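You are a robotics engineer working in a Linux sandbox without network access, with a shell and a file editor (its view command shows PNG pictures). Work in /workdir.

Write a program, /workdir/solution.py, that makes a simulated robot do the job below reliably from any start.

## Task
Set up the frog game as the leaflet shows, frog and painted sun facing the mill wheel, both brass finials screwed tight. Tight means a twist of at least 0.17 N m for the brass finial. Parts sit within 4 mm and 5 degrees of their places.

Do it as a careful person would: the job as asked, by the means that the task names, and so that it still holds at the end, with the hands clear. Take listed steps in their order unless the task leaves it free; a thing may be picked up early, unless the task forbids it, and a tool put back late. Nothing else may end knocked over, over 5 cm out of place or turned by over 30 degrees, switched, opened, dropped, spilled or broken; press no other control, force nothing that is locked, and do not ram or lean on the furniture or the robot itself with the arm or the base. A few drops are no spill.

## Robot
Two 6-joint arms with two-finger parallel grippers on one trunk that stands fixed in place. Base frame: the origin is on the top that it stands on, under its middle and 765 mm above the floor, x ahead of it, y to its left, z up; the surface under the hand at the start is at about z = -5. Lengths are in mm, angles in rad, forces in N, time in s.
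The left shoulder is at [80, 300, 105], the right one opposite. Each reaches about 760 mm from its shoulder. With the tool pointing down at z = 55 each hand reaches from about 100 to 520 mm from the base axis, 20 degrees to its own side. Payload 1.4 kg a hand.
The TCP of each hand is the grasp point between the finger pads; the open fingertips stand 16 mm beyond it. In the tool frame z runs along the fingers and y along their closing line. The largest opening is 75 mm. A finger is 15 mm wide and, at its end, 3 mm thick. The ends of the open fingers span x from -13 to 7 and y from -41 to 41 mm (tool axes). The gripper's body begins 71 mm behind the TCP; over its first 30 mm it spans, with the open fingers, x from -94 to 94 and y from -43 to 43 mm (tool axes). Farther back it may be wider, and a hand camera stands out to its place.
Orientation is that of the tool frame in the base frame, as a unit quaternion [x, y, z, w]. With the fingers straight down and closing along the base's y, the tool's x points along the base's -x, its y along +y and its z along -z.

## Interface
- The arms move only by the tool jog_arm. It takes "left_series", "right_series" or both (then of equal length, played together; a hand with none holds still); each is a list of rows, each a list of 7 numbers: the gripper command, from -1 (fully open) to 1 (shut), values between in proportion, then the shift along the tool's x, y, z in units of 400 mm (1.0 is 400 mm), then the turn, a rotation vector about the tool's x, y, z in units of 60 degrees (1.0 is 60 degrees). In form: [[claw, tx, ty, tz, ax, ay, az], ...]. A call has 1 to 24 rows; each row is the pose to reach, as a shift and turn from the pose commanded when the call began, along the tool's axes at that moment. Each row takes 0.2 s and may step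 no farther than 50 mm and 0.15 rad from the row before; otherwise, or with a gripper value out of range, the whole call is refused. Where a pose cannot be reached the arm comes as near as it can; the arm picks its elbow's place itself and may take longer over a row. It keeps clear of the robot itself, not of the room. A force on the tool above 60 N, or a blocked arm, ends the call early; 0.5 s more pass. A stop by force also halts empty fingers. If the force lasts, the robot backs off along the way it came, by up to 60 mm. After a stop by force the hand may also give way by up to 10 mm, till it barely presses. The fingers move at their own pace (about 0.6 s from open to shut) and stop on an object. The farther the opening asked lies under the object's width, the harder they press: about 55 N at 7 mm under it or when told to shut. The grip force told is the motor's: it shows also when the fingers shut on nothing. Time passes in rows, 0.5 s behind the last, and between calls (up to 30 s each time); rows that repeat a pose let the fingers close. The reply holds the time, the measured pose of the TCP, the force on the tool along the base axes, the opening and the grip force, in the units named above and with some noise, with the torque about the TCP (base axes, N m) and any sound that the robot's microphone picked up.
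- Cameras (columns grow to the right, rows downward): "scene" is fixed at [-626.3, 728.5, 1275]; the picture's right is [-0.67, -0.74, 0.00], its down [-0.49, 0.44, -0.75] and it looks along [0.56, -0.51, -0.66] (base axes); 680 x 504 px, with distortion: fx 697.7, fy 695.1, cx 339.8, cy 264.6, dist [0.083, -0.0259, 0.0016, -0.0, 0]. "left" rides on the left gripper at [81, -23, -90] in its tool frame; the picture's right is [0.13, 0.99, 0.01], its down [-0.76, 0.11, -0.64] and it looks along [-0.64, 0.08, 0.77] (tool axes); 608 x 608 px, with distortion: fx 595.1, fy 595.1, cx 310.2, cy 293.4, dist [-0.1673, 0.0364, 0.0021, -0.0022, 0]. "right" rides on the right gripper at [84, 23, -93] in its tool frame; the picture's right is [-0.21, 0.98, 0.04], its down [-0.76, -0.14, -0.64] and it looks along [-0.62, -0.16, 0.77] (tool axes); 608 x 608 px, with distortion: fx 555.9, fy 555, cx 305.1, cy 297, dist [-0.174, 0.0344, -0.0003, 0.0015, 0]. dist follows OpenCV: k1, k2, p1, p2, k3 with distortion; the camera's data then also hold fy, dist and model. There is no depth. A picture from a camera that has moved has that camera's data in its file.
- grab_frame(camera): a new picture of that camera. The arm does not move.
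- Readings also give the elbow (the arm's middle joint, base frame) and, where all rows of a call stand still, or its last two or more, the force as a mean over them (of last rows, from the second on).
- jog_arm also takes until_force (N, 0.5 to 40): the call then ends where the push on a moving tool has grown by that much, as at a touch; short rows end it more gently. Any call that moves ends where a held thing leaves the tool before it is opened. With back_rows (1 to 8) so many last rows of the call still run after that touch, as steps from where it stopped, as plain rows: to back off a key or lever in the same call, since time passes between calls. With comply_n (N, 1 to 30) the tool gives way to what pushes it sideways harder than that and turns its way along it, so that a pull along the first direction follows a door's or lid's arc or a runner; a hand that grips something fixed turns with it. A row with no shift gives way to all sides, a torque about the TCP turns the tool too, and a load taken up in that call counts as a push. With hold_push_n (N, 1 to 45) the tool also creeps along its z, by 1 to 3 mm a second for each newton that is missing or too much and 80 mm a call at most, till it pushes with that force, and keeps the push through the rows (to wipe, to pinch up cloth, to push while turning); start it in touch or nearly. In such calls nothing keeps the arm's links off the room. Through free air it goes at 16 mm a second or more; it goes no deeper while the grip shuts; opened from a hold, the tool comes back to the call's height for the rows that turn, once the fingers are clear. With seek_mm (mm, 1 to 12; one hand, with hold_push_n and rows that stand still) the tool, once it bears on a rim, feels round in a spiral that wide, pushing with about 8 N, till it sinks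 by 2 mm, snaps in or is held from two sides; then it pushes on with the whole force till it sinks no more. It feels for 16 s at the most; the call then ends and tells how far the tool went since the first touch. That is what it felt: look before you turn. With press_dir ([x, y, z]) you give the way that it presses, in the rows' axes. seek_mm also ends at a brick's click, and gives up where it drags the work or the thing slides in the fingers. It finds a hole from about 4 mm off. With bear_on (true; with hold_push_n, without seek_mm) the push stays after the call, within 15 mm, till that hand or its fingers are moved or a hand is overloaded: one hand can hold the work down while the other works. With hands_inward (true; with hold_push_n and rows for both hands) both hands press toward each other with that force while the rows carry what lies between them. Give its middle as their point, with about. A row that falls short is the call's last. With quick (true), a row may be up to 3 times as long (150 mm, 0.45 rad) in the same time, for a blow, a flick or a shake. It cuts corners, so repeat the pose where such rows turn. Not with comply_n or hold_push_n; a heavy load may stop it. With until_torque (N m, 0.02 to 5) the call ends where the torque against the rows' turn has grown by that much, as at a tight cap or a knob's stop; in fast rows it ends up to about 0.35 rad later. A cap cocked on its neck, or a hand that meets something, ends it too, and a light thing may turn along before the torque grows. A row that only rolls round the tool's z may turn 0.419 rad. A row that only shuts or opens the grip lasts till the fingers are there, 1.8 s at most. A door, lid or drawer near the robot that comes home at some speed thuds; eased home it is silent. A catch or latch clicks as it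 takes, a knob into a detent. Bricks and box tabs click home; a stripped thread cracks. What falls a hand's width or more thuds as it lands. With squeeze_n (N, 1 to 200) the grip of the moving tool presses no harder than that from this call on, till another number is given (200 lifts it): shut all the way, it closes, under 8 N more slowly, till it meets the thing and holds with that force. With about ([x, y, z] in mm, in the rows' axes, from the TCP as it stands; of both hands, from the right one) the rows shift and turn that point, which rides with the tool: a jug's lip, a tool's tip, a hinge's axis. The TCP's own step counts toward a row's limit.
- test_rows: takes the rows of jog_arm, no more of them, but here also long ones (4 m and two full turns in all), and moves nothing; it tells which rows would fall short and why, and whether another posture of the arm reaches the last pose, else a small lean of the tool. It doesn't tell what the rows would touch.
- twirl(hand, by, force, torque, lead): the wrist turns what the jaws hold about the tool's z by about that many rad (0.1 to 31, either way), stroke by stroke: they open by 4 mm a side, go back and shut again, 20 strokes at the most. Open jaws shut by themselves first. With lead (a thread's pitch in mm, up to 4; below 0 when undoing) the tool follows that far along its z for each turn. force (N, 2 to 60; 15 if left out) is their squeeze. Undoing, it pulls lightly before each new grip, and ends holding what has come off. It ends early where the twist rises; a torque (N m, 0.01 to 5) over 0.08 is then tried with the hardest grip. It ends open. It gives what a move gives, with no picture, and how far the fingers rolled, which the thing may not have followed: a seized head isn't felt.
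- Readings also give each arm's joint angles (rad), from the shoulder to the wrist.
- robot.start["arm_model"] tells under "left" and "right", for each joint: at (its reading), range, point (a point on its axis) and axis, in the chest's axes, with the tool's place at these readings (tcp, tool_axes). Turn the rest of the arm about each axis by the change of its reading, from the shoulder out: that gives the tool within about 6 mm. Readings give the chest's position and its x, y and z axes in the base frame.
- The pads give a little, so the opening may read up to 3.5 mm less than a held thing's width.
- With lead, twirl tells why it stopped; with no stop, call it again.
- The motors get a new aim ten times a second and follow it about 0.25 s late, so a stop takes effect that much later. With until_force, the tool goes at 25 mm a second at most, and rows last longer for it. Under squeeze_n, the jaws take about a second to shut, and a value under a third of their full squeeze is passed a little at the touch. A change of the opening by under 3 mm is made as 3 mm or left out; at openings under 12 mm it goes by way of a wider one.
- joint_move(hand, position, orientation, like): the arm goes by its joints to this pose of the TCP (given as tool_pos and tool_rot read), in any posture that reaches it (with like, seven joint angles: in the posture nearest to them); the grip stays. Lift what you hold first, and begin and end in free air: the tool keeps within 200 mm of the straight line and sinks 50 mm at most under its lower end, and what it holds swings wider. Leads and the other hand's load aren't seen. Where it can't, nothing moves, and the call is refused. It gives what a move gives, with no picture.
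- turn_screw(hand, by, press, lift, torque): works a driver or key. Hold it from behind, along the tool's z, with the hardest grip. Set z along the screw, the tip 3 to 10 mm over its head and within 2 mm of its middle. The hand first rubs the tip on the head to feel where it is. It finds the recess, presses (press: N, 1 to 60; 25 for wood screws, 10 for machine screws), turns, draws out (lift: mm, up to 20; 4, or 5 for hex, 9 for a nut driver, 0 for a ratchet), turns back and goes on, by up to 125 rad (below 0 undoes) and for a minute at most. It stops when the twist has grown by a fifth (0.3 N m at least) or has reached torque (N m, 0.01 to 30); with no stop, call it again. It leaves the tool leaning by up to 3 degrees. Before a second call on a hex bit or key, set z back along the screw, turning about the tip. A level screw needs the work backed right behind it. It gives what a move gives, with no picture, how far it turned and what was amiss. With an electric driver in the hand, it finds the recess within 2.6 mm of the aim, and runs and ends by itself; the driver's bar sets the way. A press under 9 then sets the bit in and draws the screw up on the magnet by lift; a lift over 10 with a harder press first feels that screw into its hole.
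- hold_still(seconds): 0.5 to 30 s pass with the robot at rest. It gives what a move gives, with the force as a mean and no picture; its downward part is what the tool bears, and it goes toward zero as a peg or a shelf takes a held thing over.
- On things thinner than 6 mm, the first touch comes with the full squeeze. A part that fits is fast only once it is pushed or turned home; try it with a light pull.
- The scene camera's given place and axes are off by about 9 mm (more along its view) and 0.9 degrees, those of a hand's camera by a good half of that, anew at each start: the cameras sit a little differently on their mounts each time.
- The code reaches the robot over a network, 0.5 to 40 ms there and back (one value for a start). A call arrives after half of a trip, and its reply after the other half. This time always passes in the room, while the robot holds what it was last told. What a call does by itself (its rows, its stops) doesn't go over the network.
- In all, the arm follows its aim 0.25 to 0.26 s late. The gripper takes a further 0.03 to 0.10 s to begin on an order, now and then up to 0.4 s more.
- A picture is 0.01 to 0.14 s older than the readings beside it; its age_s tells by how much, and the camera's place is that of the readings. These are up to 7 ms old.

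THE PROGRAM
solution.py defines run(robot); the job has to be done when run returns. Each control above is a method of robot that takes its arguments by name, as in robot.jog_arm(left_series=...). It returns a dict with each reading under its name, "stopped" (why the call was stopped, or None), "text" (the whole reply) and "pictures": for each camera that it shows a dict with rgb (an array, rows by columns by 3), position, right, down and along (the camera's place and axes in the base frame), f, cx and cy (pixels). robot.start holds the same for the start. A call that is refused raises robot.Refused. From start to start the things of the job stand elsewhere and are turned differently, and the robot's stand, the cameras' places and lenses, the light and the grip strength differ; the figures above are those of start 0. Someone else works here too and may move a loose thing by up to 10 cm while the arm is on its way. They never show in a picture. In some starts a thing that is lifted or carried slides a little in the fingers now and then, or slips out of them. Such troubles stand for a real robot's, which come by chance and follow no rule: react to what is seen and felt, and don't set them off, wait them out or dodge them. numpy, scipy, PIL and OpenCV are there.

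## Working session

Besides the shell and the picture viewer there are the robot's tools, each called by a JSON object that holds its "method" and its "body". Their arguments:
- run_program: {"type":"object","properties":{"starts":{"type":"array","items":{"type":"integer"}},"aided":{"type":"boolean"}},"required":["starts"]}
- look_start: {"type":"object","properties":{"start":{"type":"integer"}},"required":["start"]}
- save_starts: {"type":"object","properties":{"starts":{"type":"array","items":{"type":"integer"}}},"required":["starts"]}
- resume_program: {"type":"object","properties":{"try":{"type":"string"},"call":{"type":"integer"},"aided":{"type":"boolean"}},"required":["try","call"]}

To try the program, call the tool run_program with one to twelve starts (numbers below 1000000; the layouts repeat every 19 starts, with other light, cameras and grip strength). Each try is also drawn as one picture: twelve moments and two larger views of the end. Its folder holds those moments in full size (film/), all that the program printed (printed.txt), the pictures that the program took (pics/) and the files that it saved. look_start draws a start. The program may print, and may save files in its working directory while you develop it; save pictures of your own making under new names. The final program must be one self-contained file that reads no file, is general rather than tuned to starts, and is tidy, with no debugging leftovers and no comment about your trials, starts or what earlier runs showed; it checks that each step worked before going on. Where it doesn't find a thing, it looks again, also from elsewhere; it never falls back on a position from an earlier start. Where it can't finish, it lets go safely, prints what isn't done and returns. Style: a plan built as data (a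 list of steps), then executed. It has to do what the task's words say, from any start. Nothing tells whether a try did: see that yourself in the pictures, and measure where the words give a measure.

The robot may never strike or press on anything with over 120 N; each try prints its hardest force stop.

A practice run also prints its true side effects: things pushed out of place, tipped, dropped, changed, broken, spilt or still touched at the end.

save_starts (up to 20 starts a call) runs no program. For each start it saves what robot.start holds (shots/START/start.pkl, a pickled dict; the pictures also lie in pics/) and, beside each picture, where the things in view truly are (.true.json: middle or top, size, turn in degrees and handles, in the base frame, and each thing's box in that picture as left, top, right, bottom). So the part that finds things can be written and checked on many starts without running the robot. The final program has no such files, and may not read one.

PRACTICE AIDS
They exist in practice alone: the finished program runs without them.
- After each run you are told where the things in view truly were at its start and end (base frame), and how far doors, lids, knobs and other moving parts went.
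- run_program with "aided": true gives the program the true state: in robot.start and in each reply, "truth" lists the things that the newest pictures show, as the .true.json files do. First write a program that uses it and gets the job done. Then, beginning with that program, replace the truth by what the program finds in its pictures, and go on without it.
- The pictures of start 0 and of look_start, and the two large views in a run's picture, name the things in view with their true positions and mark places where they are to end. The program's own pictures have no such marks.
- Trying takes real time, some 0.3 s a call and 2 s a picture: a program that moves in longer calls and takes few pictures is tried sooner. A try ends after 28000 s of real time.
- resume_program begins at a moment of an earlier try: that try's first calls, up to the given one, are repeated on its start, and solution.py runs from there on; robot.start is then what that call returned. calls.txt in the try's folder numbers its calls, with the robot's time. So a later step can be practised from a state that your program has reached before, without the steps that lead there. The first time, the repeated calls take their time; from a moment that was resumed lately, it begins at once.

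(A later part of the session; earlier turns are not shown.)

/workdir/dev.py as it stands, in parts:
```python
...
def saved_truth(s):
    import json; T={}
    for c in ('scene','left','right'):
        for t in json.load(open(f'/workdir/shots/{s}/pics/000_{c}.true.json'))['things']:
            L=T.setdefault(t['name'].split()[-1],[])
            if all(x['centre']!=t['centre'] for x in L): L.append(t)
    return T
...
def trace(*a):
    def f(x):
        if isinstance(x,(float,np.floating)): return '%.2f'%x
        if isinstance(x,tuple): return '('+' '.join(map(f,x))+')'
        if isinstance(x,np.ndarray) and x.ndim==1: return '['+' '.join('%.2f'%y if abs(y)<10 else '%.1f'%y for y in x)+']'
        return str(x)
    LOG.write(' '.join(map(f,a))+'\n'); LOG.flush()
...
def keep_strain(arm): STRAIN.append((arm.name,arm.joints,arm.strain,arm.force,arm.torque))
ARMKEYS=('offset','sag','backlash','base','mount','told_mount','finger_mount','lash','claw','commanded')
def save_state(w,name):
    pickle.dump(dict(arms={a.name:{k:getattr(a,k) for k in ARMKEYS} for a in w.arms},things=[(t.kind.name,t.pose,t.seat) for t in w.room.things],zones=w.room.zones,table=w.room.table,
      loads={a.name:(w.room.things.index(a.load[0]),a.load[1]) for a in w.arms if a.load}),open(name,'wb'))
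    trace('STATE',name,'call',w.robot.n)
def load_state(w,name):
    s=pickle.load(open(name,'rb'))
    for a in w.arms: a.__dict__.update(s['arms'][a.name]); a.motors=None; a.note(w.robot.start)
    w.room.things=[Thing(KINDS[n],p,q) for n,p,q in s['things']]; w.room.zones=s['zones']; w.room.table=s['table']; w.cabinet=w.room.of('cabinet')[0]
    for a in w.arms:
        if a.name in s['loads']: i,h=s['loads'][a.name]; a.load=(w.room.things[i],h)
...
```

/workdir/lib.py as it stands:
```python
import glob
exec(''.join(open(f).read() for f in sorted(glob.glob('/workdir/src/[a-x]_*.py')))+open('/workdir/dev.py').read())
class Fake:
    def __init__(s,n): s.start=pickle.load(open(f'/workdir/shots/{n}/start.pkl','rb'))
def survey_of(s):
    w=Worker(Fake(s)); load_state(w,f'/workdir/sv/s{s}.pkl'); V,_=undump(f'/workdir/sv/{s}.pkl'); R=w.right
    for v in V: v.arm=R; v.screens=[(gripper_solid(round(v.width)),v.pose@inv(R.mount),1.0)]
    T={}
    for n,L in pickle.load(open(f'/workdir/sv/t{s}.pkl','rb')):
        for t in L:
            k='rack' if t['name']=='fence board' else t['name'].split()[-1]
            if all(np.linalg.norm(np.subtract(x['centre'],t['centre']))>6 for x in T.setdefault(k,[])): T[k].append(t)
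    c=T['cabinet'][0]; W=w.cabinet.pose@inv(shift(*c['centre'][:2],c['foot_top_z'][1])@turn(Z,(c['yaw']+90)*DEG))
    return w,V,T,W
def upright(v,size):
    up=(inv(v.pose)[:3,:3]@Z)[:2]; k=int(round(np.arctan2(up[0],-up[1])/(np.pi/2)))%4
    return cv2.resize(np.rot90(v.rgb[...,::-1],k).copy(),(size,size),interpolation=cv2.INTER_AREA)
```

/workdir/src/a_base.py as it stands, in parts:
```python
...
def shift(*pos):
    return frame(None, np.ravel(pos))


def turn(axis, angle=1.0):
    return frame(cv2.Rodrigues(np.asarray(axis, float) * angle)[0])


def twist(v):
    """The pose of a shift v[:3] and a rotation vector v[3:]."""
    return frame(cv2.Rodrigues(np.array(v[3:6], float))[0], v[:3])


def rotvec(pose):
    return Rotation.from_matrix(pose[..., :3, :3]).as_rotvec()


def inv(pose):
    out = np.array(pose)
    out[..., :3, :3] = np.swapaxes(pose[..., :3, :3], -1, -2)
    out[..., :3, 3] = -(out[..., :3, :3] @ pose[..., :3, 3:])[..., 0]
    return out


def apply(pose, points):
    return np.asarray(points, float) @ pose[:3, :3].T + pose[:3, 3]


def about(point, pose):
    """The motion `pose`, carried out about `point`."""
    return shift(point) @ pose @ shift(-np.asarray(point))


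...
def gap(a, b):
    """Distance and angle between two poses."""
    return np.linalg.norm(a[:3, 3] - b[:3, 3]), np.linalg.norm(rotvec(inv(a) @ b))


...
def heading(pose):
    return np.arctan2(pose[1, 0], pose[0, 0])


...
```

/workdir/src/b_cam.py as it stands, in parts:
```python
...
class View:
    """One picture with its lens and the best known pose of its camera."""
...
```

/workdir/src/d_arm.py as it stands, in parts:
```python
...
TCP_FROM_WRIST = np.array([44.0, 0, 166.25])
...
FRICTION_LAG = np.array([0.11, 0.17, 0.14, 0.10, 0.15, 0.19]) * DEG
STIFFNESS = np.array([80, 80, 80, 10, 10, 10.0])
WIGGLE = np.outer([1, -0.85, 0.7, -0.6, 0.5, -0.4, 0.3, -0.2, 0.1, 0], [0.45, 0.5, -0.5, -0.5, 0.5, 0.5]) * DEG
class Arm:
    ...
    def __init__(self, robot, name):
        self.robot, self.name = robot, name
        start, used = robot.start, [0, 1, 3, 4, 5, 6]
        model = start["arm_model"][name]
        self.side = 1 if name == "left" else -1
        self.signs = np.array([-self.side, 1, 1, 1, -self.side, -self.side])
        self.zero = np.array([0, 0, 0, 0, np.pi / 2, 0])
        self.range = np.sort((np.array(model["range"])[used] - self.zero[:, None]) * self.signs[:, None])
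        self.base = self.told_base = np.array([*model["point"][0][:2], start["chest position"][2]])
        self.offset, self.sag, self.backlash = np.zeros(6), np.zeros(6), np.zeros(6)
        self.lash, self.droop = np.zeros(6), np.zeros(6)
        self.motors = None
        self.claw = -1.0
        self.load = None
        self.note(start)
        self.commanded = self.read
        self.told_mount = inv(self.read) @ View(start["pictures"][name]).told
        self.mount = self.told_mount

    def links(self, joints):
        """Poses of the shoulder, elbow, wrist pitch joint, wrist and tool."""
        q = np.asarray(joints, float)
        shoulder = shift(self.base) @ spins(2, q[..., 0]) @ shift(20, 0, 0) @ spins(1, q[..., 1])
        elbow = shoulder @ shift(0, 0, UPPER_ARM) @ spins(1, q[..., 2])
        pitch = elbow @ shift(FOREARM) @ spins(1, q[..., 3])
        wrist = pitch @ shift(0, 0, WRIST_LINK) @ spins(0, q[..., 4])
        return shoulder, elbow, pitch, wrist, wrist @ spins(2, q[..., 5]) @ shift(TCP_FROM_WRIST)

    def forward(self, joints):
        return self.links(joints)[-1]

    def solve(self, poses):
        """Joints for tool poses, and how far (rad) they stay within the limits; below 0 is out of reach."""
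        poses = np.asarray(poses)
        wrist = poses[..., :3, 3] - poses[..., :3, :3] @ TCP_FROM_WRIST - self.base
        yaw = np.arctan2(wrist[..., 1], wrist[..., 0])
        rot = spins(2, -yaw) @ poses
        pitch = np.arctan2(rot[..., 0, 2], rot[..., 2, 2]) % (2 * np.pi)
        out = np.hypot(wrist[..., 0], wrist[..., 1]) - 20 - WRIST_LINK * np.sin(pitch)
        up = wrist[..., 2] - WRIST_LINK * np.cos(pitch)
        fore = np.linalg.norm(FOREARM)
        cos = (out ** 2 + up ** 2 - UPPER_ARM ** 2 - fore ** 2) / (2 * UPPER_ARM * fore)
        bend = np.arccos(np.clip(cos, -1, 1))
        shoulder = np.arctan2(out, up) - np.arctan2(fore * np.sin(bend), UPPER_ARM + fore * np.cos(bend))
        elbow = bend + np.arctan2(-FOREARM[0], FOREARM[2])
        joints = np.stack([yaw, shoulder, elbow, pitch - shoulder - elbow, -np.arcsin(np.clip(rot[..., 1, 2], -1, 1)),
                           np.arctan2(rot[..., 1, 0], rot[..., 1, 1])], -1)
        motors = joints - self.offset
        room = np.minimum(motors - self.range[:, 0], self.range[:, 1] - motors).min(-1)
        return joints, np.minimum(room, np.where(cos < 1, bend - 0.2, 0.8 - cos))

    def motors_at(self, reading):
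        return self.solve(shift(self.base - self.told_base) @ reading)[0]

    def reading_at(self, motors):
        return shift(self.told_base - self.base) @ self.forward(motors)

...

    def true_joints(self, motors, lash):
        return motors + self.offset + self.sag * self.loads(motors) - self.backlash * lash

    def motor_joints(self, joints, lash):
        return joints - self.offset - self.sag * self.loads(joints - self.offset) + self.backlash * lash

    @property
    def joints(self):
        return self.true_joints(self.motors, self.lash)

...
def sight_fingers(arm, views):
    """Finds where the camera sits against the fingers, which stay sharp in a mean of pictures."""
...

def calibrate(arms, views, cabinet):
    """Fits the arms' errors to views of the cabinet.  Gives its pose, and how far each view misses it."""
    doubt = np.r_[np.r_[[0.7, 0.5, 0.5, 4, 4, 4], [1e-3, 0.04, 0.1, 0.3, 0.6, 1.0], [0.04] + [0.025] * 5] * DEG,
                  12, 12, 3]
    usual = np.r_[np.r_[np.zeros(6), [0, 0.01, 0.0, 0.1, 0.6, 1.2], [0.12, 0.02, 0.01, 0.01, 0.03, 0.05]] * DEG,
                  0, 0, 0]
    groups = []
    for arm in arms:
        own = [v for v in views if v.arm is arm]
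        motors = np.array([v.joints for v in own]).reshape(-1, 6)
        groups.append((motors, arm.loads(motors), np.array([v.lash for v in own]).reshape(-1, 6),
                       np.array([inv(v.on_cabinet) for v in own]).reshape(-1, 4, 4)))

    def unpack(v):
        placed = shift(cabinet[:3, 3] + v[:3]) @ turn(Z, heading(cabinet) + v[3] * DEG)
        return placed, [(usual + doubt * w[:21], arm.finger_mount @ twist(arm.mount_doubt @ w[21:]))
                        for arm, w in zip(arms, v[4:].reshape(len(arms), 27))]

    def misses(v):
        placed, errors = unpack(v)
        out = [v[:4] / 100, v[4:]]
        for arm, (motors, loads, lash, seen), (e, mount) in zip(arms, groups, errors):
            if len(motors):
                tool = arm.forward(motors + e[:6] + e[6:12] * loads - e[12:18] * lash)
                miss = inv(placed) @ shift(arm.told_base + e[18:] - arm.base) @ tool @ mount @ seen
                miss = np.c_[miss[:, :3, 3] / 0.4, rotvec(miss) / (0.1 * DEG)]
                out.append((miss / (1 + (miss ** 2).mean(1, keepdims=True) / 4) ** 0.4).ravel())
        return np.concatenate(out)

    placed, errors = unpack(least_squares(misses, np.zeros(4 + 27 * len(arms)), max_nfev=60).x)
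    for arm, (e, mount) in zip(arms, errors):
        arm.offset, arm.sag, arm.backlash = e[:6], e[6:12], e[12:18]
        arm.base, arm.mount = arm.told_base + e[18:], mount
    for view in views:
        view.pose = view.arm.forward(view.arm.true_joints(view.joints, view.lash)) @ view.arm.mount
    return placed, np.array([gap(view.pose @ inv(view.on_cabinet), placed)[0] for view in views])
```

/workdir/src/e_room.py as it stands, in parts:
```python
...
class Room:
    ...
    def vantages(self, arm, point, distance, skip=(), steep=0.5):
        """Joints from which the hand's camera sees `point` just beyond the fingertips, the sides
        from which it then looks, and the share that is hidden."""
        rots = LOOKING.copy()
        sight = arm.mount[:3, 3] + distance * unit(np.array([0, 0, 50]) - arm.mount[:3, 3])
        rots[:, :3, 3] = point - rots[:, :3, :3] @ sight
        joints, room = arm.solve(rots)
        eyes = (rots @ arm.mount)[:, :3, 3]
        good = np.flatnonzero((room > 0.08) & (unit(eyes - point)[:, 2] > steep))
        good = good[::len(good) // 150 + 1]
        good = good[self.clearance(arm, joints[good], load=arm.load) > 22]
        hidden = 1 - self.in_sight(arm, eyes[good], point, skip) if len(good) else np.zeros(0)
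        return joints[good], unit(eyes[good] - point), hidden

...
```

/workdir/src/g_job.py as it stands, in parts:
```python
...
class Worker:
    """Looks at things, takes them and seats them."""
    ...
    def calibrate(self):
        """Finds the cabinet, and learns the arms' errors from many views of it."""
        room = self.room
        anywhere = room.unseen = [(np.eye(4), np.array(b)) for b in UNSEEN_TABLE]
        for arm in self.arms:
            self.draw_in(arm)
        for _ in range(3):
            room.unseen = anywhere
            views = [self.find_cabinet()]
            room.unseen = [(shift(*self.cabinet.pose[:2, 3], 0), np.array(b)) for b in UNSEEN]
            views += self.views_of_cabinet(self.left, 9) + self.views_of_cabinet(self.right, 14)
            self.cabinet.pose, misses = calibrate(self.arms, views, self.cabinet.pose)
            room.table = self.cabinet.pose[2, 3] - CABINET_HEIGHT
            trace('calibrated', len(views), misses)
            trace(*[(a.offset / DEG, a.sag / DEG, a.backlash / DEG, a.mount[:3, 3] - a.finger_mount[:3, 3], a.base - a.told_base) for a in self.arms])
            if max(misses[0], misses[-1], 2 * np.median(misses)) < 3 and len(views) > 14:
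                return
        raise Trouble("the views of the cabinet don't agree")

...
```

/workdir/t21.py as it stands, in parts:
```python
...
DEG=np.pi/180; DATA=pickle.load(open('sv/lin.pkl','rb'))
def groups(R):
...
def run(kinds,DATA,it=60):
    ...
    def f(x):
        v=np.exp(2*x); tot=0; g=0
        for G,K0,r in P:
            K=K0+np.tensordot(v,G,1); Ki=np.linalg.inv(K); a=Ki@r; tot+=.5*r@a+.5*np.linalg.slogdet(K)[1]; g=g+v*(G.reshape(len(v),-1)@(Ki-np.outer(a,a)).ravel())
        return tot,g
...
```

```bash
cd /workdir && cat > t22.py <<'E'
from t21 import *
import cv2,json
ims=[]
for R in DATA:
    for x in R:
        if any(k in x['f'] for k in('start8/pics/049','start8/pics/041','start8/pics/146','start11/pics/062','start9/pics/071','start2/pics/149')):
            print(x['f'],x['q']/DEG,x['load'],x['r'][:3],x['r'][3:]/DEG,np.linalg.solve(x['J'],x['r'])); ims.append(cv2.resize(cv2.imread(x['f'][:-4]+'png'),(300,300)))
cv2.imwrite('v/a.png',np.hstack(ims))
D2=pickle.load(open('sv/lin2.pkl','rb'))
run(['sag','play',('lash',0),('skew',0),'noise','px'],D2)
# per-start estimates
out=[]
for R in D2:
    st=lambda f:np.concatenate([np.reshape(f(x),(6,-1)) for x in R])
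    F=np.c_[st(lambda x:x['J'][:,1:]*x['load'][1:]*[.05,.1,.3,.4,.5]),st(lambda x:x['J'][:,1:]*np.tanh(x['load'][1:]/[.5,.5,.1,.05,.03])*.3),st(lambda x:x['A'][0][:,3:5]*DEG),st(lambda x:x['J']*x['lash']*.15)]
    G,K0,r=groups(R); K=K0+F@F.T+G['px',0]+sum(G['noise',j]*.06**2 for j in range(6)); out.append(F.T@np.linalg.solve(K,r)*np.r_[.05,.1,.3,.4,.5,[.3]*5,1,1,[.15]*6])
print('sag1-5 play1-5 tilt lash'); print(np.array(out)); print(np.mean(out,0)); print(np.std(out,0))
E
python3 t22.py
```

```text
runs/031_start2/pics/149_right.json [ 39.97 -44.96 118.56  78.64  -2.48  83.33] [ 0.   -0.93  5.02  0.63  0.1  -0.04] [1.   0.29 0.27] [-0.05  0.64  0.77] [-0.19 -0.45  0.26 -0.79  0.04  0.  ]
runs/031_start8/pics/041_right.json [ 52.08 -37.33 108.43  73.41  30.82 109.04] [ 0.   -0.01  5.1   0.83 -0.09 -0.07] [ 2.93 -4.03  5.85] [-0.3  -0.38 -0.18] [-2.25  0.43  0.73 -1.67 -1.22 -1.76]
runs/031_start8/pics/049_right.json [-38.81 -59.23 121.55  69.79 -43.18  72.24] [ 0.   -2.54  4.69  0.89  0.21 -0.08] [ 9.77 -7.57 14.12] [-0.88 -0.16  0.78] [ 15.04  -1.17   3.44 -12.42  12.03  14.93]
runs/031_start8/pics/146_right.json [-21.72 -46.14 113.83  71.98 -14.28  93.92] [ 0.   -1.09  4.98  0.88  0.14 -0.06] [-3.17 -0.14 -0.34] [-0.31  0.86  0.04] [ 0.72 -0.86  0.49 -0.41  0.88  0.2 ]
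runs/031_start9/pics/071_right.json [-38.33 -59.85 123.93  72.67 -14.37 -88.63] [ 0.   -2.42  4.86  0.96 -0.    0.06] [0.62 1.37 4.42] [ 0.22  0.17 -0.32] [ 7.67 -0.46  0.75 -1.72  5.48  5.41]
runs/032_start11/pics/062_right.json [ 32.76 -51.35 131.58  60.67  21.87 -62.04] [ 0.   -1.12  5.45  0.8  -0.16  0.07] [ 2.48 -2.26 -7.37] [ 2.   -2.05  0.58] [-2.12 -0.66  0.4  -0.08  0.77  0.35]
nll 153 LOO at 130/330mm: median [0.59 0.77] p90 [1.18 1.59] p98 [1.84 2.31]
   lash [0.09 0.   0.   0.   0.   0.  ]
   noise [0.08 0.09 0.01 0.05 0.07 0.05]
   skew [0.69 0.   0.   0.   0.   0.  ]
   sag [0.   0.03 0.07 0.23 0.77 0.32]
   play [0.   0.27 0.04 0.12 0.1  0.05]
   px [0.84 0.   0.   0.   0.   0.  ]
sag1-5 play1-5 tilt lash
[[ 0.03  0.03  0.09  0.63 -0.07  0.26  0.01  0.15  0.07  0.04 -0.2  -1.33 -0.1  -0.03 -0.02 -0.01 -0.02 -0.03]
 [ 0.05  0.13  0.09  0.84  0.07  0.12 -0.01  0.11  0.1   0.09  0.   -0.8  -0.13 -0.07 -0.04 -0.06 -0.05 -0.06]
 [ 0.04  0.1   0.22  0.67  0.06  0.24 -0.01  0.11  0.1   0.04  0.33 -1.25 -0.1  -0.04 -0.06 -0.01 -0.04 -0.01]
 [ 0.03  0.04  0.23  0.08 -0.01  0.27  0.02  0.05  0.16  0.02 -0.01 -1.29 -0.08 -0.02 -0.01 -0.01 -0.03 -0.01]
 [ 0.05  0.02  0.18  0.22 -0.02  0.29  0.03  0.25  0.13  0.02  0.01 -0.54 -0.11  0.   -0.01 -0.01 -0.09 -0.01]
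 [ 0.04  0.01  0.18  0.32 -0.03  0.25  0.01  0.1   0.11  0.03  0.03 -0.8  -0.09 -0.01 -0.   -0.01 -0.03  0.01]
 [ 0.04  0.07  0.24  0.56 -0.15  0.19  0.    0.14  0.05  0.02 -0.03 -1.69 -0.1  -0.03 -0.01 -0.01 -0.06 -0.06]
 [ 0.03  0.01  0.25  0.22  0.18  0.32  0.02  0.11  0.15  0.02  0.08 -0.55 -0.09  0.01 -0.02 -0.01 -0.04  0.01]
 [ 0.02  0.07  0.23  0.37  0.04 -0.   -0.    0.01  0.09  0.04 -0.26 -0.45 -0.11  0.01 -0.02 -0.01 -0.03 -0.05]
 [ 0.03  0.03  0.46  0.77  0.07  0.37  0.    0.05  0.14  0.04  0.13 -0.13 -0.08 -0.01 -0.03  0.02 -0.03 -0.02]
 [ 0.03  0.02  0.21  0.53 -0.03  0.25  0.    0.12  0.11  0.02  0.05 -0.92 -0.09 -0.03 -0.01 -0.01 -0.01 -0.  ]
 [ 0.03 -0.03  0.04  0.26  0.05  0.32  0.02  0.29  0.15  0.03  0.13 -1.17 -0.11 -0.02  0.02 -0.04 -0.01 -0.02]
 [ 0.03  0.08  0.21  0.43 -0.14  0.28 -0.01  0.09  0.06  0.03 -0.04 -0.55 -0.12 -0.05 -0.02  0.02 -0.05 -0.02]
 [ 0.03  0.02  0.18  0.28  0.04  0.23  0.    0.13  0.12  0.01  0.04 -0.87 -0.09 -0.01 -0.01  0.   -0.03 -0.01]
 [ 0.03  0.07  0.22  0.46  0.11  0.25  0.01  0.14  0.08  0.06 -0.2  -0.91 -0.1   0.   -0.01  0.01 -0.05 -0.02]
 [ 0.03  0.14  0.09  0.51 -0.1   0.13 -0.01  0.04  0.09  0.02 -0.15 -0.95 -0.07 -0.01 -0.01 -0.   -0.01 -0.04]
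 [ 0.03  0.1   0.11  0.18 -0.02  0.26  0.01  0.02  0.11  0.05  0.23 -1.43 -0.09 -0.01 -0.02 -0.02 -0.05 -0.01]
 [ 0.02  0.06  0.25  0.17 -0.2   0.28  0.02  0.07  0.13 -0.   -0.05 -0.51 -0.11 -0.02 -0.03 -0.02 -0.02 -0.01]
 [ 0.04  0.12  0.08  0.73 -0.1   0.21 -0.01  0.1   0.1   0.04  0.01 -1.18 -0.08 -0.03 -0.02 -0.02 -0.02  0.01]]
[ 0.03  0.06  0.19  0.43 -0.01  0.24  0.    0.11  0.11  0.03  0.01 -0.91 -0.1  -0.02 -0.02 -0.01 -0.04 -0.02]
[0.01 0.05 0.09 0.22 0.09 0.08 0.01 0.07 0.03 0.02 0.14 0.39 0.01 0.02 0.02 0.02 0.02 0.02]
```

View /workdir/v/a.png

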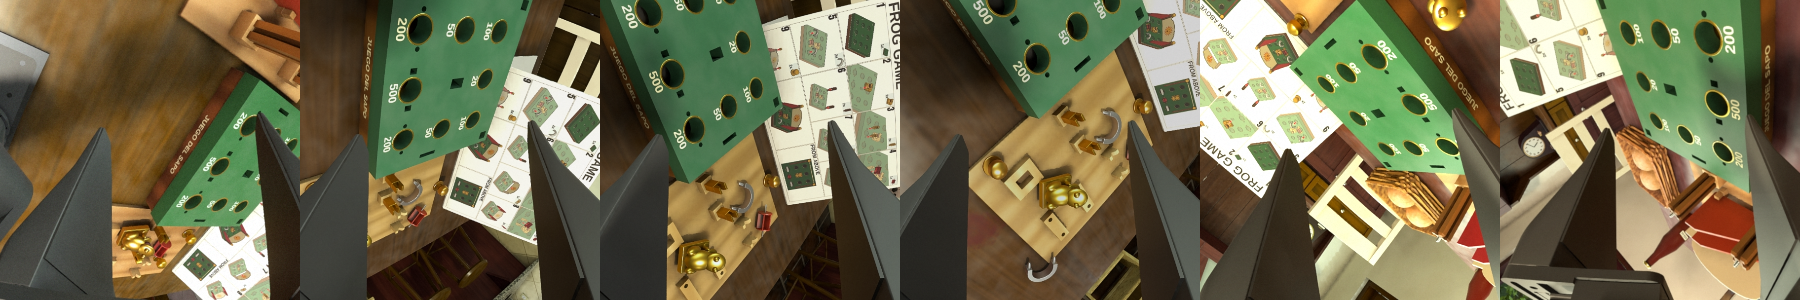

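```bash
cd /workdir && python3 - <<'E'
p='src/d_arm.py'; s=open(p).read()
def rep(a,b,n=1):
    global s
    assert s.count(a)>=1,a
    s=s.replace(a,b)
rep('''STIFFNESS =''','''BACKLASH = np.array([0.1, 0.02, 0.02, 0.01, 0.04, 0.02]) * DEG
PLAY_TORQUE = np.array([1, 0.5, 0.5, 0.1, 0.05, 0.03])
STIFFNESS =''')
rep('''        self.base = self.told_base = np.array([*model["point"][0][:2], start["chest position"][2]])
        self.offset, self.sag, self.backlash = np.zeros(6), np.zeros(6), np.zeros(6)
''','''        self.base = np.array([*model["point"][0][:2], start["chest position"][2]])
        self.stand = shift(self.base)
        self.offset, self.sag, self.play = np.zeros(6), np.zeros(6), np.zeros(6)
''')
rep("shoulder = shift(self.base) @ spins","shoulder = self.stand @ spins")
rep('''        poses = np.asarray(poses)
        wrist = poses[..., :3, 3] - poses[..., :3, :3] @ TCP_FROM_WRIST - self.base
        yaw = np.arctan2(wrist[..., 1], wrist[..., 0])''','''        poses = inv(self.stand) @ np.asarray(poses)
        wrist = poses[..., :3, 3] - poses[..., :3, :3] @ TCP_FROM_WRIST
        yaw, radius = np.arctan2(wrist[..., 1], wrist[..., 0]), np.hypot(wrist[..., 0], wrist[..., 1])''')
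rep("out = np.hypot(wrist[..., 0], wrist[..., 1]) - 20","out = radius - 20")
rep("return joints, np.minimum(room, np.where(cos < 1, bend - 0.2, 0.8 - cos))","return joints, np.min([room, np.where(cos < 1, bend - 0.2, 0.8 - cos), (radius - 60) / 300], 0)")
rep("self.solve(shift(self.base - self.told_base) @ reading)[0]","self.solve(self.stand @ shift(-self.base) @ reading)[0]")
rep("shift(self.told_base - self.base) @ self.forward(motors)","shift(self.base) @ inv(self.stand) @ self.forward(motors)")
rep('''    def true_joints(self, motors, lash):
        return motors + self.offset + self.sag * self.loads(motors) - self.backlash * lash

    def motor_joints(self, joints, lash):
        return joints - self.offset - self.sag * self.loads(joints - self.offset) + self.backlash * lash
''','''    def errors(self, joints, lash):
        loads = self.loads(joints)
        return self.offset + self.sag * loads + self.play * np.tanh(loads / PLAY_TORQUE) - BACKLASH * lash

    def true_joints(self, motors, lash):
        return motors + self.errors(motors + self.offset, lash)

    def motor_joints(self, joints, lash):
        return joints - self.errors(joints, lash)
''')
i=s.index('def calibrate(')
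s=s[:i]+'''def calibrate(arms, views, cabinet):
    """Fits the arms' errors to views of the cabinet.  Gives its pose, and how far each view misses it."""
    usual = np.array([np.zeros(6), [0, 0.03, 0.06, 0.2, 0.5, 0.1], [0, 0.25, 0.1, 0.11, 0.11, 0.04]]) * DEG
    doubt = np.array([[0.7, 0.5, 0.5, 4, 4, 4], [0, 0.015, 0.06, 0.12, 0.3, 0.3], [0, 0.07, 0, 0.07, 0.04, 0.03]]) * DEG
    chest = np.mean([arm.base for arm in arms], 0)

    def adopt(v):
        for arm, w in zip(arms, v[7:].reshape(len(arms), 27)):
            arm.offset, arm.sag, arm.play = usual + doubt * w[:18].reshape(3, 6)
            arm.stand = about(chest, turn(v[4:7] * [0.2, 1.5, 1.5], DEG)) @ shift(arm.base + w[18:21])
            arm.mount = arm.finger_mount @ twist(arm.mount_doubt @ w[21:])
        return shift(cabinet[:3, 3] + 100 * v[:3]) @ turn(Z, heading(cabinet) + v[3])

    def misses(v):
        placed, out = adopt(v), [v]
        for arm in arms:
            own = [(view.joints, view.lash, inv(view.on_cabinet)) for view in views if view.arm is arm]
            if own:
                motors, lash, seen = (np.array(column) for column in zip(*own))
                miss = inv(placed) @ arm.forward(arm.true_joints(motors, lash)) @ arm.mount @ seen
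                miss = np.c_[miss[:, :3, 3] / 0.5, rotvec(miss) / (0.1 * DEG)]
                out.append((miss / (1 + (miss ** 2).mean(1, keepdims=True) / 4) ** 0.4).ravel())
        return np.concatenate(out)

    placed = adopt(least_squares(misses, np.zeros(7 + 27 * len(arms)), x_scale="jac", max_nfev=60).x)
    for view in views:
        view.pose = view.arm.forward(view.arm.true_joints(view.joints, view.lash)) @ view.arm.mount
    return placed, np.array([gap(view.pose @ inv(view.on_cabinet), placed)[0] for view in views])
'''
open(p,'w').write(s)
p='dev.py'; s=open(p).read()
rep("'backlash','base'","'play','stand'")
rep("    for a in w.arms: a.__dict__.update(s['arms'][a.name]);","""    for d in s['arms'].values():
        if 'base' in d: d['stand']=shift(d.pop('base'))
    for a in w.arms: a.__dict__.update(s['arms'][a.name]);""")
open(p,'w').write(s)
p='src/g_job.py'; s=open(p).read()
rep("a.backlash / DEG, a.mount[:3, 3] - a.finger_mount[:3, 3], a.base - a.told_base)","a.play / DEG, a.mount[:3, 3] - a.finger_mount[:3, 3], rotvec(a.stand) / DEG)")
open(p,'w').write(s)
E
cat > t23.py <<'E'
from lib import *
import lib,types,json
for s in map(int,sys.argv[1:]):
    w=Worker(Fake(s)); load_state(w,f'sv/s{s}.pkl'); C=pickle.load(open(f'sv/c{s}.pkl','rb')); A={a.name:a for a in w.arms}
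    V=[types.SimpleNamespace(arm=A[c['arm']],joints=c['m'],lash=c['lash'],on_cabinet=inv(c['seen']),f=c['f']) for c in C if c['agree']>.45*c['shown']]
    n=max(i for i,v in enumerate(V) if v.arm is w.left)+15; ok=lambda v:v.arm.solve(v.arm.forward(v.joints+v.arm.offset))[1]>.02
    lib.LOG=open('/dev/null','w')
    for a in w.arms:
        own=[]
        for v in V[:n]:
            if v.arm is a: p=json.load(open(v.f)); p['rgb']=cv2.imread(v.f[:-4]+'png')[...,::-1]; own.append(View(p,a))
        sight_fingers(a,own)
    lib.LOG=sys.stdout
    cal=[v for v in V[:n] if ok(v)]; test=[v for v in V[n:] if ok(v)]; t=time.time()
    P,m=calibrate(w.arms,cal,w.cabinet.pose); w.cabinet.pose=P; w.room.table=P[2,3]-62
    e=[gap(v.arm.forward(v.arm.true_joints(v.joints,v.lash))@v.arm.mount@inv(v.on_cabinet),P)[0] for v in test]
    c=saved_truth(s)['cabinet'][0]; true=shift(*c['centre'][:2],c['foot_top_z'][1])@turn(Z,(c['yaw']+90)*DEG)
    trace(s,len(cal),np.median(m),m.max(),'test',len(e),np.median(e),max(e),'abs',P[:3,3]-true[:3,3],(heading(P)-heading(true))/DEG,rotvec(w.right.stand)/DEG,time.time()-t)
    w.robot.n=0; lib.LOG=open('/dev/null','w'); save_state(w,f'sv/n{s}.pkl')
E
export OMP_NUM_THREADS=1 OPENBLAS_NUM_THREADS=1; (python3 t23.py 0 1 2 3 4 5 6 7 8 9 & python3 t23.py 10 11 12 13 14 15 16 17 18; wait) | sort -n
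```

```text
0 22 0.61 2.72 test 13 0.97 1.76 abs [-7.84 11.0 2.75] 2.46 [-0.04 -1.14 0.00] 0.99
1 24 0.88 2.49 test 11 0.87 2.93 abs [-2.51 4.94 0.34] 0.93 [-0.00 -0.68 -0.01] 1.56
2 24 0.72 2.83 test 17 1.47 3.42 abs [11.2 -0.82 0.32] -0.60 [0.16 -1.19 -0.09] 1.24
3 24 0.54 2.85 test 12 0.53 2.60 abs [3.02 1.08 1.35] 0.18 [0.09 -1.26 -0.05] 0.99
4 23 0.69 6.15 test 14 0.96 1.31 abs [11.8 8.80 -0.87] 1.25 [0.01 -0.92 -0.02] 1.00
5 24 0.50 1.36 test 12 0.62 1.49 abs [1.57 -8.53 0.99] -1.35 [0.07 -0.74 -0.01] 0.90
6 24 0.50 1.43 test 12 0.79 4.82 abs [-0.35 -4.33 1.51] -0.57 [0.05 -1.55 -0.03] 1.02
7 24 0.54 2.08 test 15 0.60 1.24 abs [7.61 8.55 0.72] 2.20 [0.12 -0.67 -0.07] 0.96
8 23 0.62 7.21 test 14 1.41 4.69 abs [20.9 9.02 -1.25] 0.80 [-0.12 -0.69 0.03] 1.10
9 23 0.73 6.23 test 14 1.34 2.41 abs [14.6 5.07 -1.17] 1.30 [0.08 -0.27 -0.03] 0.96
10 24 0.49 1.82 test 15 0.67 2.44 abs [4.73 -1.67 -0.42] -0.28 [0.03 -0.89 -0.01] 0.92
11 23 0.75 18.20 test 13 0.99 3.03 abs [1.89 14.3 2.45] 1.83 [0.15 -1.04 -0.09] 1.27
12 23 0.56 1.75 test 12 0.74 2.64 abs [-10.5 -3.96 3.24] -0.57 [0.00 -0.42 0.01] 1.04
13 24 0.43 1.87 test 12 0.72 2.07 abs [1.58 -1.99 -0.58] -0.71 [0.09 -1.03 -0.04] 0.92
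14 23 0.73 2.46 test 15 1.82 3.30 abs [5.73 7.61 2.49] 0.79 [-0.01 -0.95 -0.01] 0.98
15 24 0.62 16.18 test 13 0.94 1.56 abs [-13.0 -21.3 1.00] -4.08 [-0.06 -0.98 0.09] 1.07
16 22 0.44 1.23 test 13 0.73 2.51 abs [9.07 2.41 -0.58] 0.12 [0.17 -1.62 -0.14] 0.88
17 24 0.51 1.41 test 13 0.83 2.30 abs [4.91 3.10 -1.14] 0.35 [0.00 -0.78 0.01] 1.03
18 24 0.49 1.74 test 14 0.49 2.28 abs [5.48 8.09 0.33] 0.69 [0.03 -1.20 -0.03] 1.10
```

```bash
cd /workdir && cat > t24.py <<'E'
from lib import *
for s in (0,2,8,9,11,14,15):
    r=Fake(s); w=Worker(r); st=r.start
    print(s,st['chest position'],np.array(st['chest axes']).ravel(),w.right.base,[(np.array(st[a.name+'_joint angles'])[[0,1,3,4,5,6]]-a.zero)*a.signs/DEG-a.motors/DEG for a in w.arms])
print(st['right_tool_pos'],st['right_tool_rot'],st['right_joint angles'],st['pictures']['right']['position'],st['pictures']['right']['right'],st.keys())
E
python3 t24.py
```

```text
0 [0.0, 0.1, 105.0] [1. 0. 0. 0. 1. 0. 0. 0. 1.] [  60. -300.  105.] [array([ 0.01,  0.08, -0.04,  0.03,  0.04,  0.02]), array([-0.02,  0.07, -0.05,  0.07, -0.02, -0.03])]
2 [0.1, -0.1, 105.0] [1. 0. 0. 0. 1. 0. 0. 0. 1.] [  60. -300.  105.] [array([-0.07, -0.05, -0.02, -0.03, -0.02, -0.07]), array([ 0.05, -0.07, -0.04, -0.09, -0.03,  0.05])]
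8 [0.0, -0.2, 104.9] [1. 0. 0. 0. 1. 0. 0. 0. 1.] [  60.  -300.   104.9] [array([ 0.03, -0.03,  0.09, -0.11,  0.02,  0.03]), array([-0.05,  0.  ,  0.11, -0.09, -0.02, -0.06])]
9 [0.1, -0.0, 104.9] [1. 0. 0. 0. 1. 0. 0. 0. 1.] [  60.  -300.   104.9] [array([-0.04, -0.06,  0.09, -0.05, -0.03, -0.09]), array([ 0.06, -0.02,  0.  , -0.13, -0.02, -0.05])]
11 [-0.1, -0.1, 104.8] [1. 0. 0. 0. 1. 0. 0. 0. 1.] [  60.  -300.   104.8] [array([-0.09,  0.01,  0.02,  0.01, -0.06,  0.03]), array([-0.02,  0.07, -0.02,  0.04, -0.02, -0.03])]
14 [-0.0, 0.2, 105.1] [1. 0. 0. 0. 1. 0. 0. 0. 1.] [  60.  -300.   105.1] [array([ 0.04,  0.05, -0.12,  0.15,  0.02,  0.04]), array([-0.03,  0.1 , -0.2 ,  0.08,  0.  , -0.03])]
15 [0.2, -0.1, 105.1] [1. 0. 0. 0. 1. 0. 0. 0. 1.] [  60.  -300.   105.1] [array([-0.01,  0.02, -0.02,  0.09, -0.05, -0.01]), array([-0.05, -0.05,  0.03, -0.02, -0.02, -0.05])]
[187.1, -628.5, 119.1] [0.001, 1.0, -0.008, -0.002] [-1.086, 0.37, 0.0, 1.41, 1.351, 1.581, -1.084] [ 107.2 -607.   210.3] [ 0.25  0.97 -0.03] dict_keys(['stopped', 'text', 'time_s', 'left_tool_pos', 'left_tool_rot', 'left_wrist_force', 'left_ft_torque', 'left_width', 'left_gripper_force', 'left_joint angles', 'left_elbow', 'right_tool_pos', 'right_tool_rot', 'right_wrist_force', 'right_ft_torque', 'right_width', 'right_gripper_force', 'right_joint angles', 'right_elbow', 'chest position', 'chest axes', 'pictures', 'arm_model'])
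```

```bash
cd /workdir && python3 - <<'E'
p='src/d_arm.py'; s=open(p).read()
def rep(a,b,n=1):
    global s
    assert s.count(a)>=1,a
    s=s.replace(a,b)
rep("v[7:].reshape","v[6:].reshape"); rep("turn(v[4:7] * [0.2, 1.5, 1.5], DEG)","turn([0.2 * v[4], 1.5 * v[5], 0], DEG)"); rep("np.zeros(7 + 27","np.zeros(6 + 27"); rep(' x_scale="jac",','')
open(p,'w').write(s)
p='src/e_room.py'; s=open(p).read()
rep("good = np.flatnonzero((room > 0.08) & (unit","good = np.flatnonzero((room > 0.08) & (joints[:, 1] > -0.5) & (unit")
open(p,'w').write(s)
E
sed -i 's/\[1\]>.02$/[1]>.02 and v.joints[1]>-.5/' t23.py
export OMP_NUM_THREADS=1 OPENBLAS_NUM_THREADS=1; (python3 t23.py 0 1 2 3 4 5 6 7 8 9 & python3 t23.py 10 11 12 13 14 15 16 17 18; wait) | sort -n
```

```text
0 17 0.58 1.43 test 10 0.82 1.52 abs [-7.74 10.9 3.09] 2.44 [-0.03 -1.07 0.00] 0.92
1 17 0.86 2.51 test 8 0.73 1.35 abs [-2.42 4.86 0.59] 0.95 [0.06 -0.67 0.00] 1.20
2 19 0.60 1.73 test 11 0.98 1.93 abs [11.5 -0.19 0.15] -0.51 [0.18 -1.19 0.00] 0.79
3 17 0.49 2.92 test 10 0.45 3.02 abs [3.05 0.60 1.03] 0.12 [0.10 -1.10 0.00] 0.60
4 18 0.56 1.32 test 10 1.22 1.61 abs [11.5 9.03 0.16] 1.35 [0.10 -1.10 0.00] 0.80
5 20 0.42 1.35 test 10 0.62 0.71 abs [1.64 -8.48 0.97] -1.35 [0.06 -0.72 0.00] 0.68
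6 19 0.41 1.48 test 10 0.89 4.93 abs [-0.02 -4.21 1.12] -0.58 [-0.01 -1.48 0.00] 0.77
7 20 0.47 1.12 test 12 0.52 1.49 abs [7.80 9.22 0.92] 2.30 [0.08 -0.76 0.00] 0.74
8 19 0.59 7.31 test 11 1.16 2.85 abs [20.9 9.04 -0.95] 0.82 [-0.12 -0.75 0.00] 0.87
9 16 0.45 2.05 test 10 1.15 2.29 abs [15.0 5.74 -0.92] 1.39 [0.03 -0.39 0.00] 0.98
10 18 0.42 1.84 test 10 0.50 1.14 abs [4.81 -1.78 -0.68] -0.31 [0.08 -0.80 0.00] 0.78
11 15 0.58 2.34 test 10 0.95 1.29 abs [2.15 15.0 3.80] 1.83 [0.09 -0.88 0.00] 0.71
12 17 0.49 1.20 test 9 0.77 3.79 abs [-10.3 -4.37 2.93] -0.64 [0.07 -0.24 0.00] 0.84
13 19 0.39 1.87 test 8 0.69 1.36 abs [1.77 -1.63 -0.90] -0.67 [0.05 -1.06 0.00] 0.75
14 18 0.75 2.45 test 11 2.46 4.59 abs [4.56 6.69 2.22] 0.73 [0.05 -1.02 0.00] 0.66
15 17 0.53 16.10 test 13 1.34 2.39 abs [-13.3 -21.4 -0.30] -4.16 [-0.04 -0.99 0.00] 0.72
16 20 0.37 0.91 test 9 0.50 1.17 abs [9.42 3.28 -0.34] 0.28 [0.21 -1.64 0.00] 0.66
17 15 0.25 0.75 test 10 0.90 2.14 abs [4.76 3.16 -1.48] 0.43 [0.02 -0.98 0.00] 0.61
18 20 0.44 1.76 test 11 0.54 1.57 abs [5.73 8.15 0.64] 0.72 [0.06 -1.14 0.00] 0.97
```

```bash
cd /workdir && python3 - <<'E'
p='lib.py'; s=open(p).read()
s=s.replace("sv/s{s}.pkl'); V","sv/n{s}.pkl'); V").replace("for v in V: v.arm=R; v.screens","for v in V: v.arm=R; v.pose=R.forward(R.true_joints(v.joints,v.lash))@R.mount; v.screens")
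open(p,'w').write(s)
E
cat > t25.py <<'E'
from lib import *
for s in range(19):
    T={}
    for n,L in pickle.load(open(f'/workdir/sv/t{s}.pkl','rb')):
        for t in L:
            k='rack' if t['name']=='fence board' else t['name'].split()[-1]
            if all(np.linalg.norm(np.subtract(x['centre'],t['centre']))>6 for x in T.setdefault(k,[])): T[k].append(t)
    c=T['cabinet'][0]; C=shift(*c['centre'][:2],c['foot_top_z'][0])@turn(Z,(c['yaw']+90)*DEG); B=C@shift(-85,-280,0)
    f=lambda t:'%d,%d/%d^%d'%(*apply(inv(B),t['centre'])[:2],t['foot_top_z'][0]-c['foot_top_z'][0],t['tilt'])
    print(s,'|',' | '.join(k+' '+' '.join(f(t) for t in T.get(k,[])) for k in('frog','fork','wheel','bridge','finial')))
print([k for k in T])
E
python3 t25.py
```

```text
0 | frog -95,59/10^0 | fork 11,89/10^0 4,53/9^0 | wheel 144,-61/6^11 | bridge -161,-114/0^90 -22,-95/9^90 | finial 158,33/9^0 -120,114/9^0
1 | frog 202,-26/9^0 | fork 52,87/9^0 50,4/10^0 | wheel 49,-140/9^0 | bridge -80,-156/9^90 175,-98/9^90 | finial 49,-49/9^0 88,25/9^0
2 | frog -41,71/9^0 | fork 8,89/10^0 -14,24/9^0 | wheel 60,23/9^0 | bridge -196,-86/0^0 -71,-107/9^90 | finial 99,-41/9^0 131,53/9^0
3 | frog -95,139/0^0 | fork 10,89/10^0 -15,41/9^0 | wheel 137,-35/6^11 | bridge -158,-56/9^90 -69,57/9^4 | finial 198,57/-7^92 6,-85/9^0
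4 | frog -98,136/0^0 | fork -9,90/9^0 9,29/10^0 | wheel 141,-15/9^0 | bridge -193,-74/0^0 19,-5/9^90 | finial 199,69/-7^92 135,-101/9^0
5 | frog -40,80/9^0 | fork 9,90/10^0 9,30/10^0 | wheel 109,-24/9^0 | bridge -208,-58/0^0 -28,-117/9^90 | finial -161,101/9^0 63,105/9^0
6 | frog -95,188/-15^39 | fork -13,90/9^0 -8,33/8^6 | wheel 33,-109/5^11 | bridge -178,-102/-2^93 51,-30/9^90 | finial 123,-91/9^0 102,48/9^0
7 | frog -51,-118/9^0 | fork 11,89/10^0 12,29/10^0 | wheel 112,-106/9^0 | bridge -142,-130/9^90 17,-26/9^90 | finial 154,-16/9^0 149,43/9^0
8 | frog -72,4/8^2 | fork 8,90/10^0 8,30/10^0 | wheel 100,-75/9^0 | bridge 74,7/9^90 -183,-112/-3^98 | finial -121,108/9^0 162,-16/9^0
9 | frog -112,180/-11^41 | fork 11,88/10^0 -15,24/9^0 | wheel 200,-45/-4^101 | bridge -126,-139/0^0 -12,-24/9^90 | finial 157,99/9^0 115,10/9^0
10 | frog -59,98/8^2 | fork 9,90/10^0 9,30/10^0 | wheel 4,-27/9^0 | bridge -170,-122/0^0 -40,-119/9^90 | finial 107,-58/9^0 -180,61/-2^22
11 | frog 17,-70/9^0 | fork 21,74/10^0 23,-8/9^0 | wheel 146,-101/9^0 | bridge -178,-86/0^0 -32,64/9^90 | finial 163,79/9^0 -114,100/9^0
12 | frog 125,-105/9^0 | fork -10,70/9^0 13,49/9^0 | wheel -109,153/0^0 | bridge -18,-77/9^1 -124,-139/0^0 | finial 65,54/9^0 160,60/9^0
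13 | frog -127,112/9^0 | fork 7,83/10^0 6,23/10^0 | wheel 133,-97/9^0 | bridge -199,-113/0^0 47,-102/9^90 | finial 81,51/9^0 13,-33/9^0
14 | frog -239,81/-10^102 | fork 8,90/10^0 27,53/9^0 | wheel 65,2/5^11 | bridge -180,-102/-2^95 -44,-115/9^90 | finial 150,85/9^0 74,-66/9^0
15 | frog -58,67/7^2 | fork 8,90/10^0 8,30/10^0 | wheel 82,-62/5^11 | bridge -140,-59/9^0 151,62/9^90 | finial -105,153/0^0 68,109/9^0
16 | frog -149,83/9^2 | fork 18,71/10^0 17,11/10^0 | wheel 148,-83/6^11 | bridge -174,-84/-1^91 -54,54/4^64 | finial 194,-8/0^0 77,22/9^0
17 | frog -109,125/9^0 | fork 16,96/10^0 4,58/9^0 | wheel 93,-82/6^11 | bridge -170,-86/-3^101 153,37/9^90 | finial 90,81/9^0 48,19/9^0
18 | frog 167,-51/9^0 | fork 42,90/9^0 14,18/10^0 | wheel -4,-107/9^0 | bridge -174,-51/-1^87 -46,-2/9^90 | finial -38,70/9^0 -91,104/9^0
['cabinet', 'post', 'fence', 'fork', 'bridge', 'panel', 'wheel', 'frog', 'finial', 'capper', 'board', 'rack', 'roll', 'leaflet', 'bottle']
```

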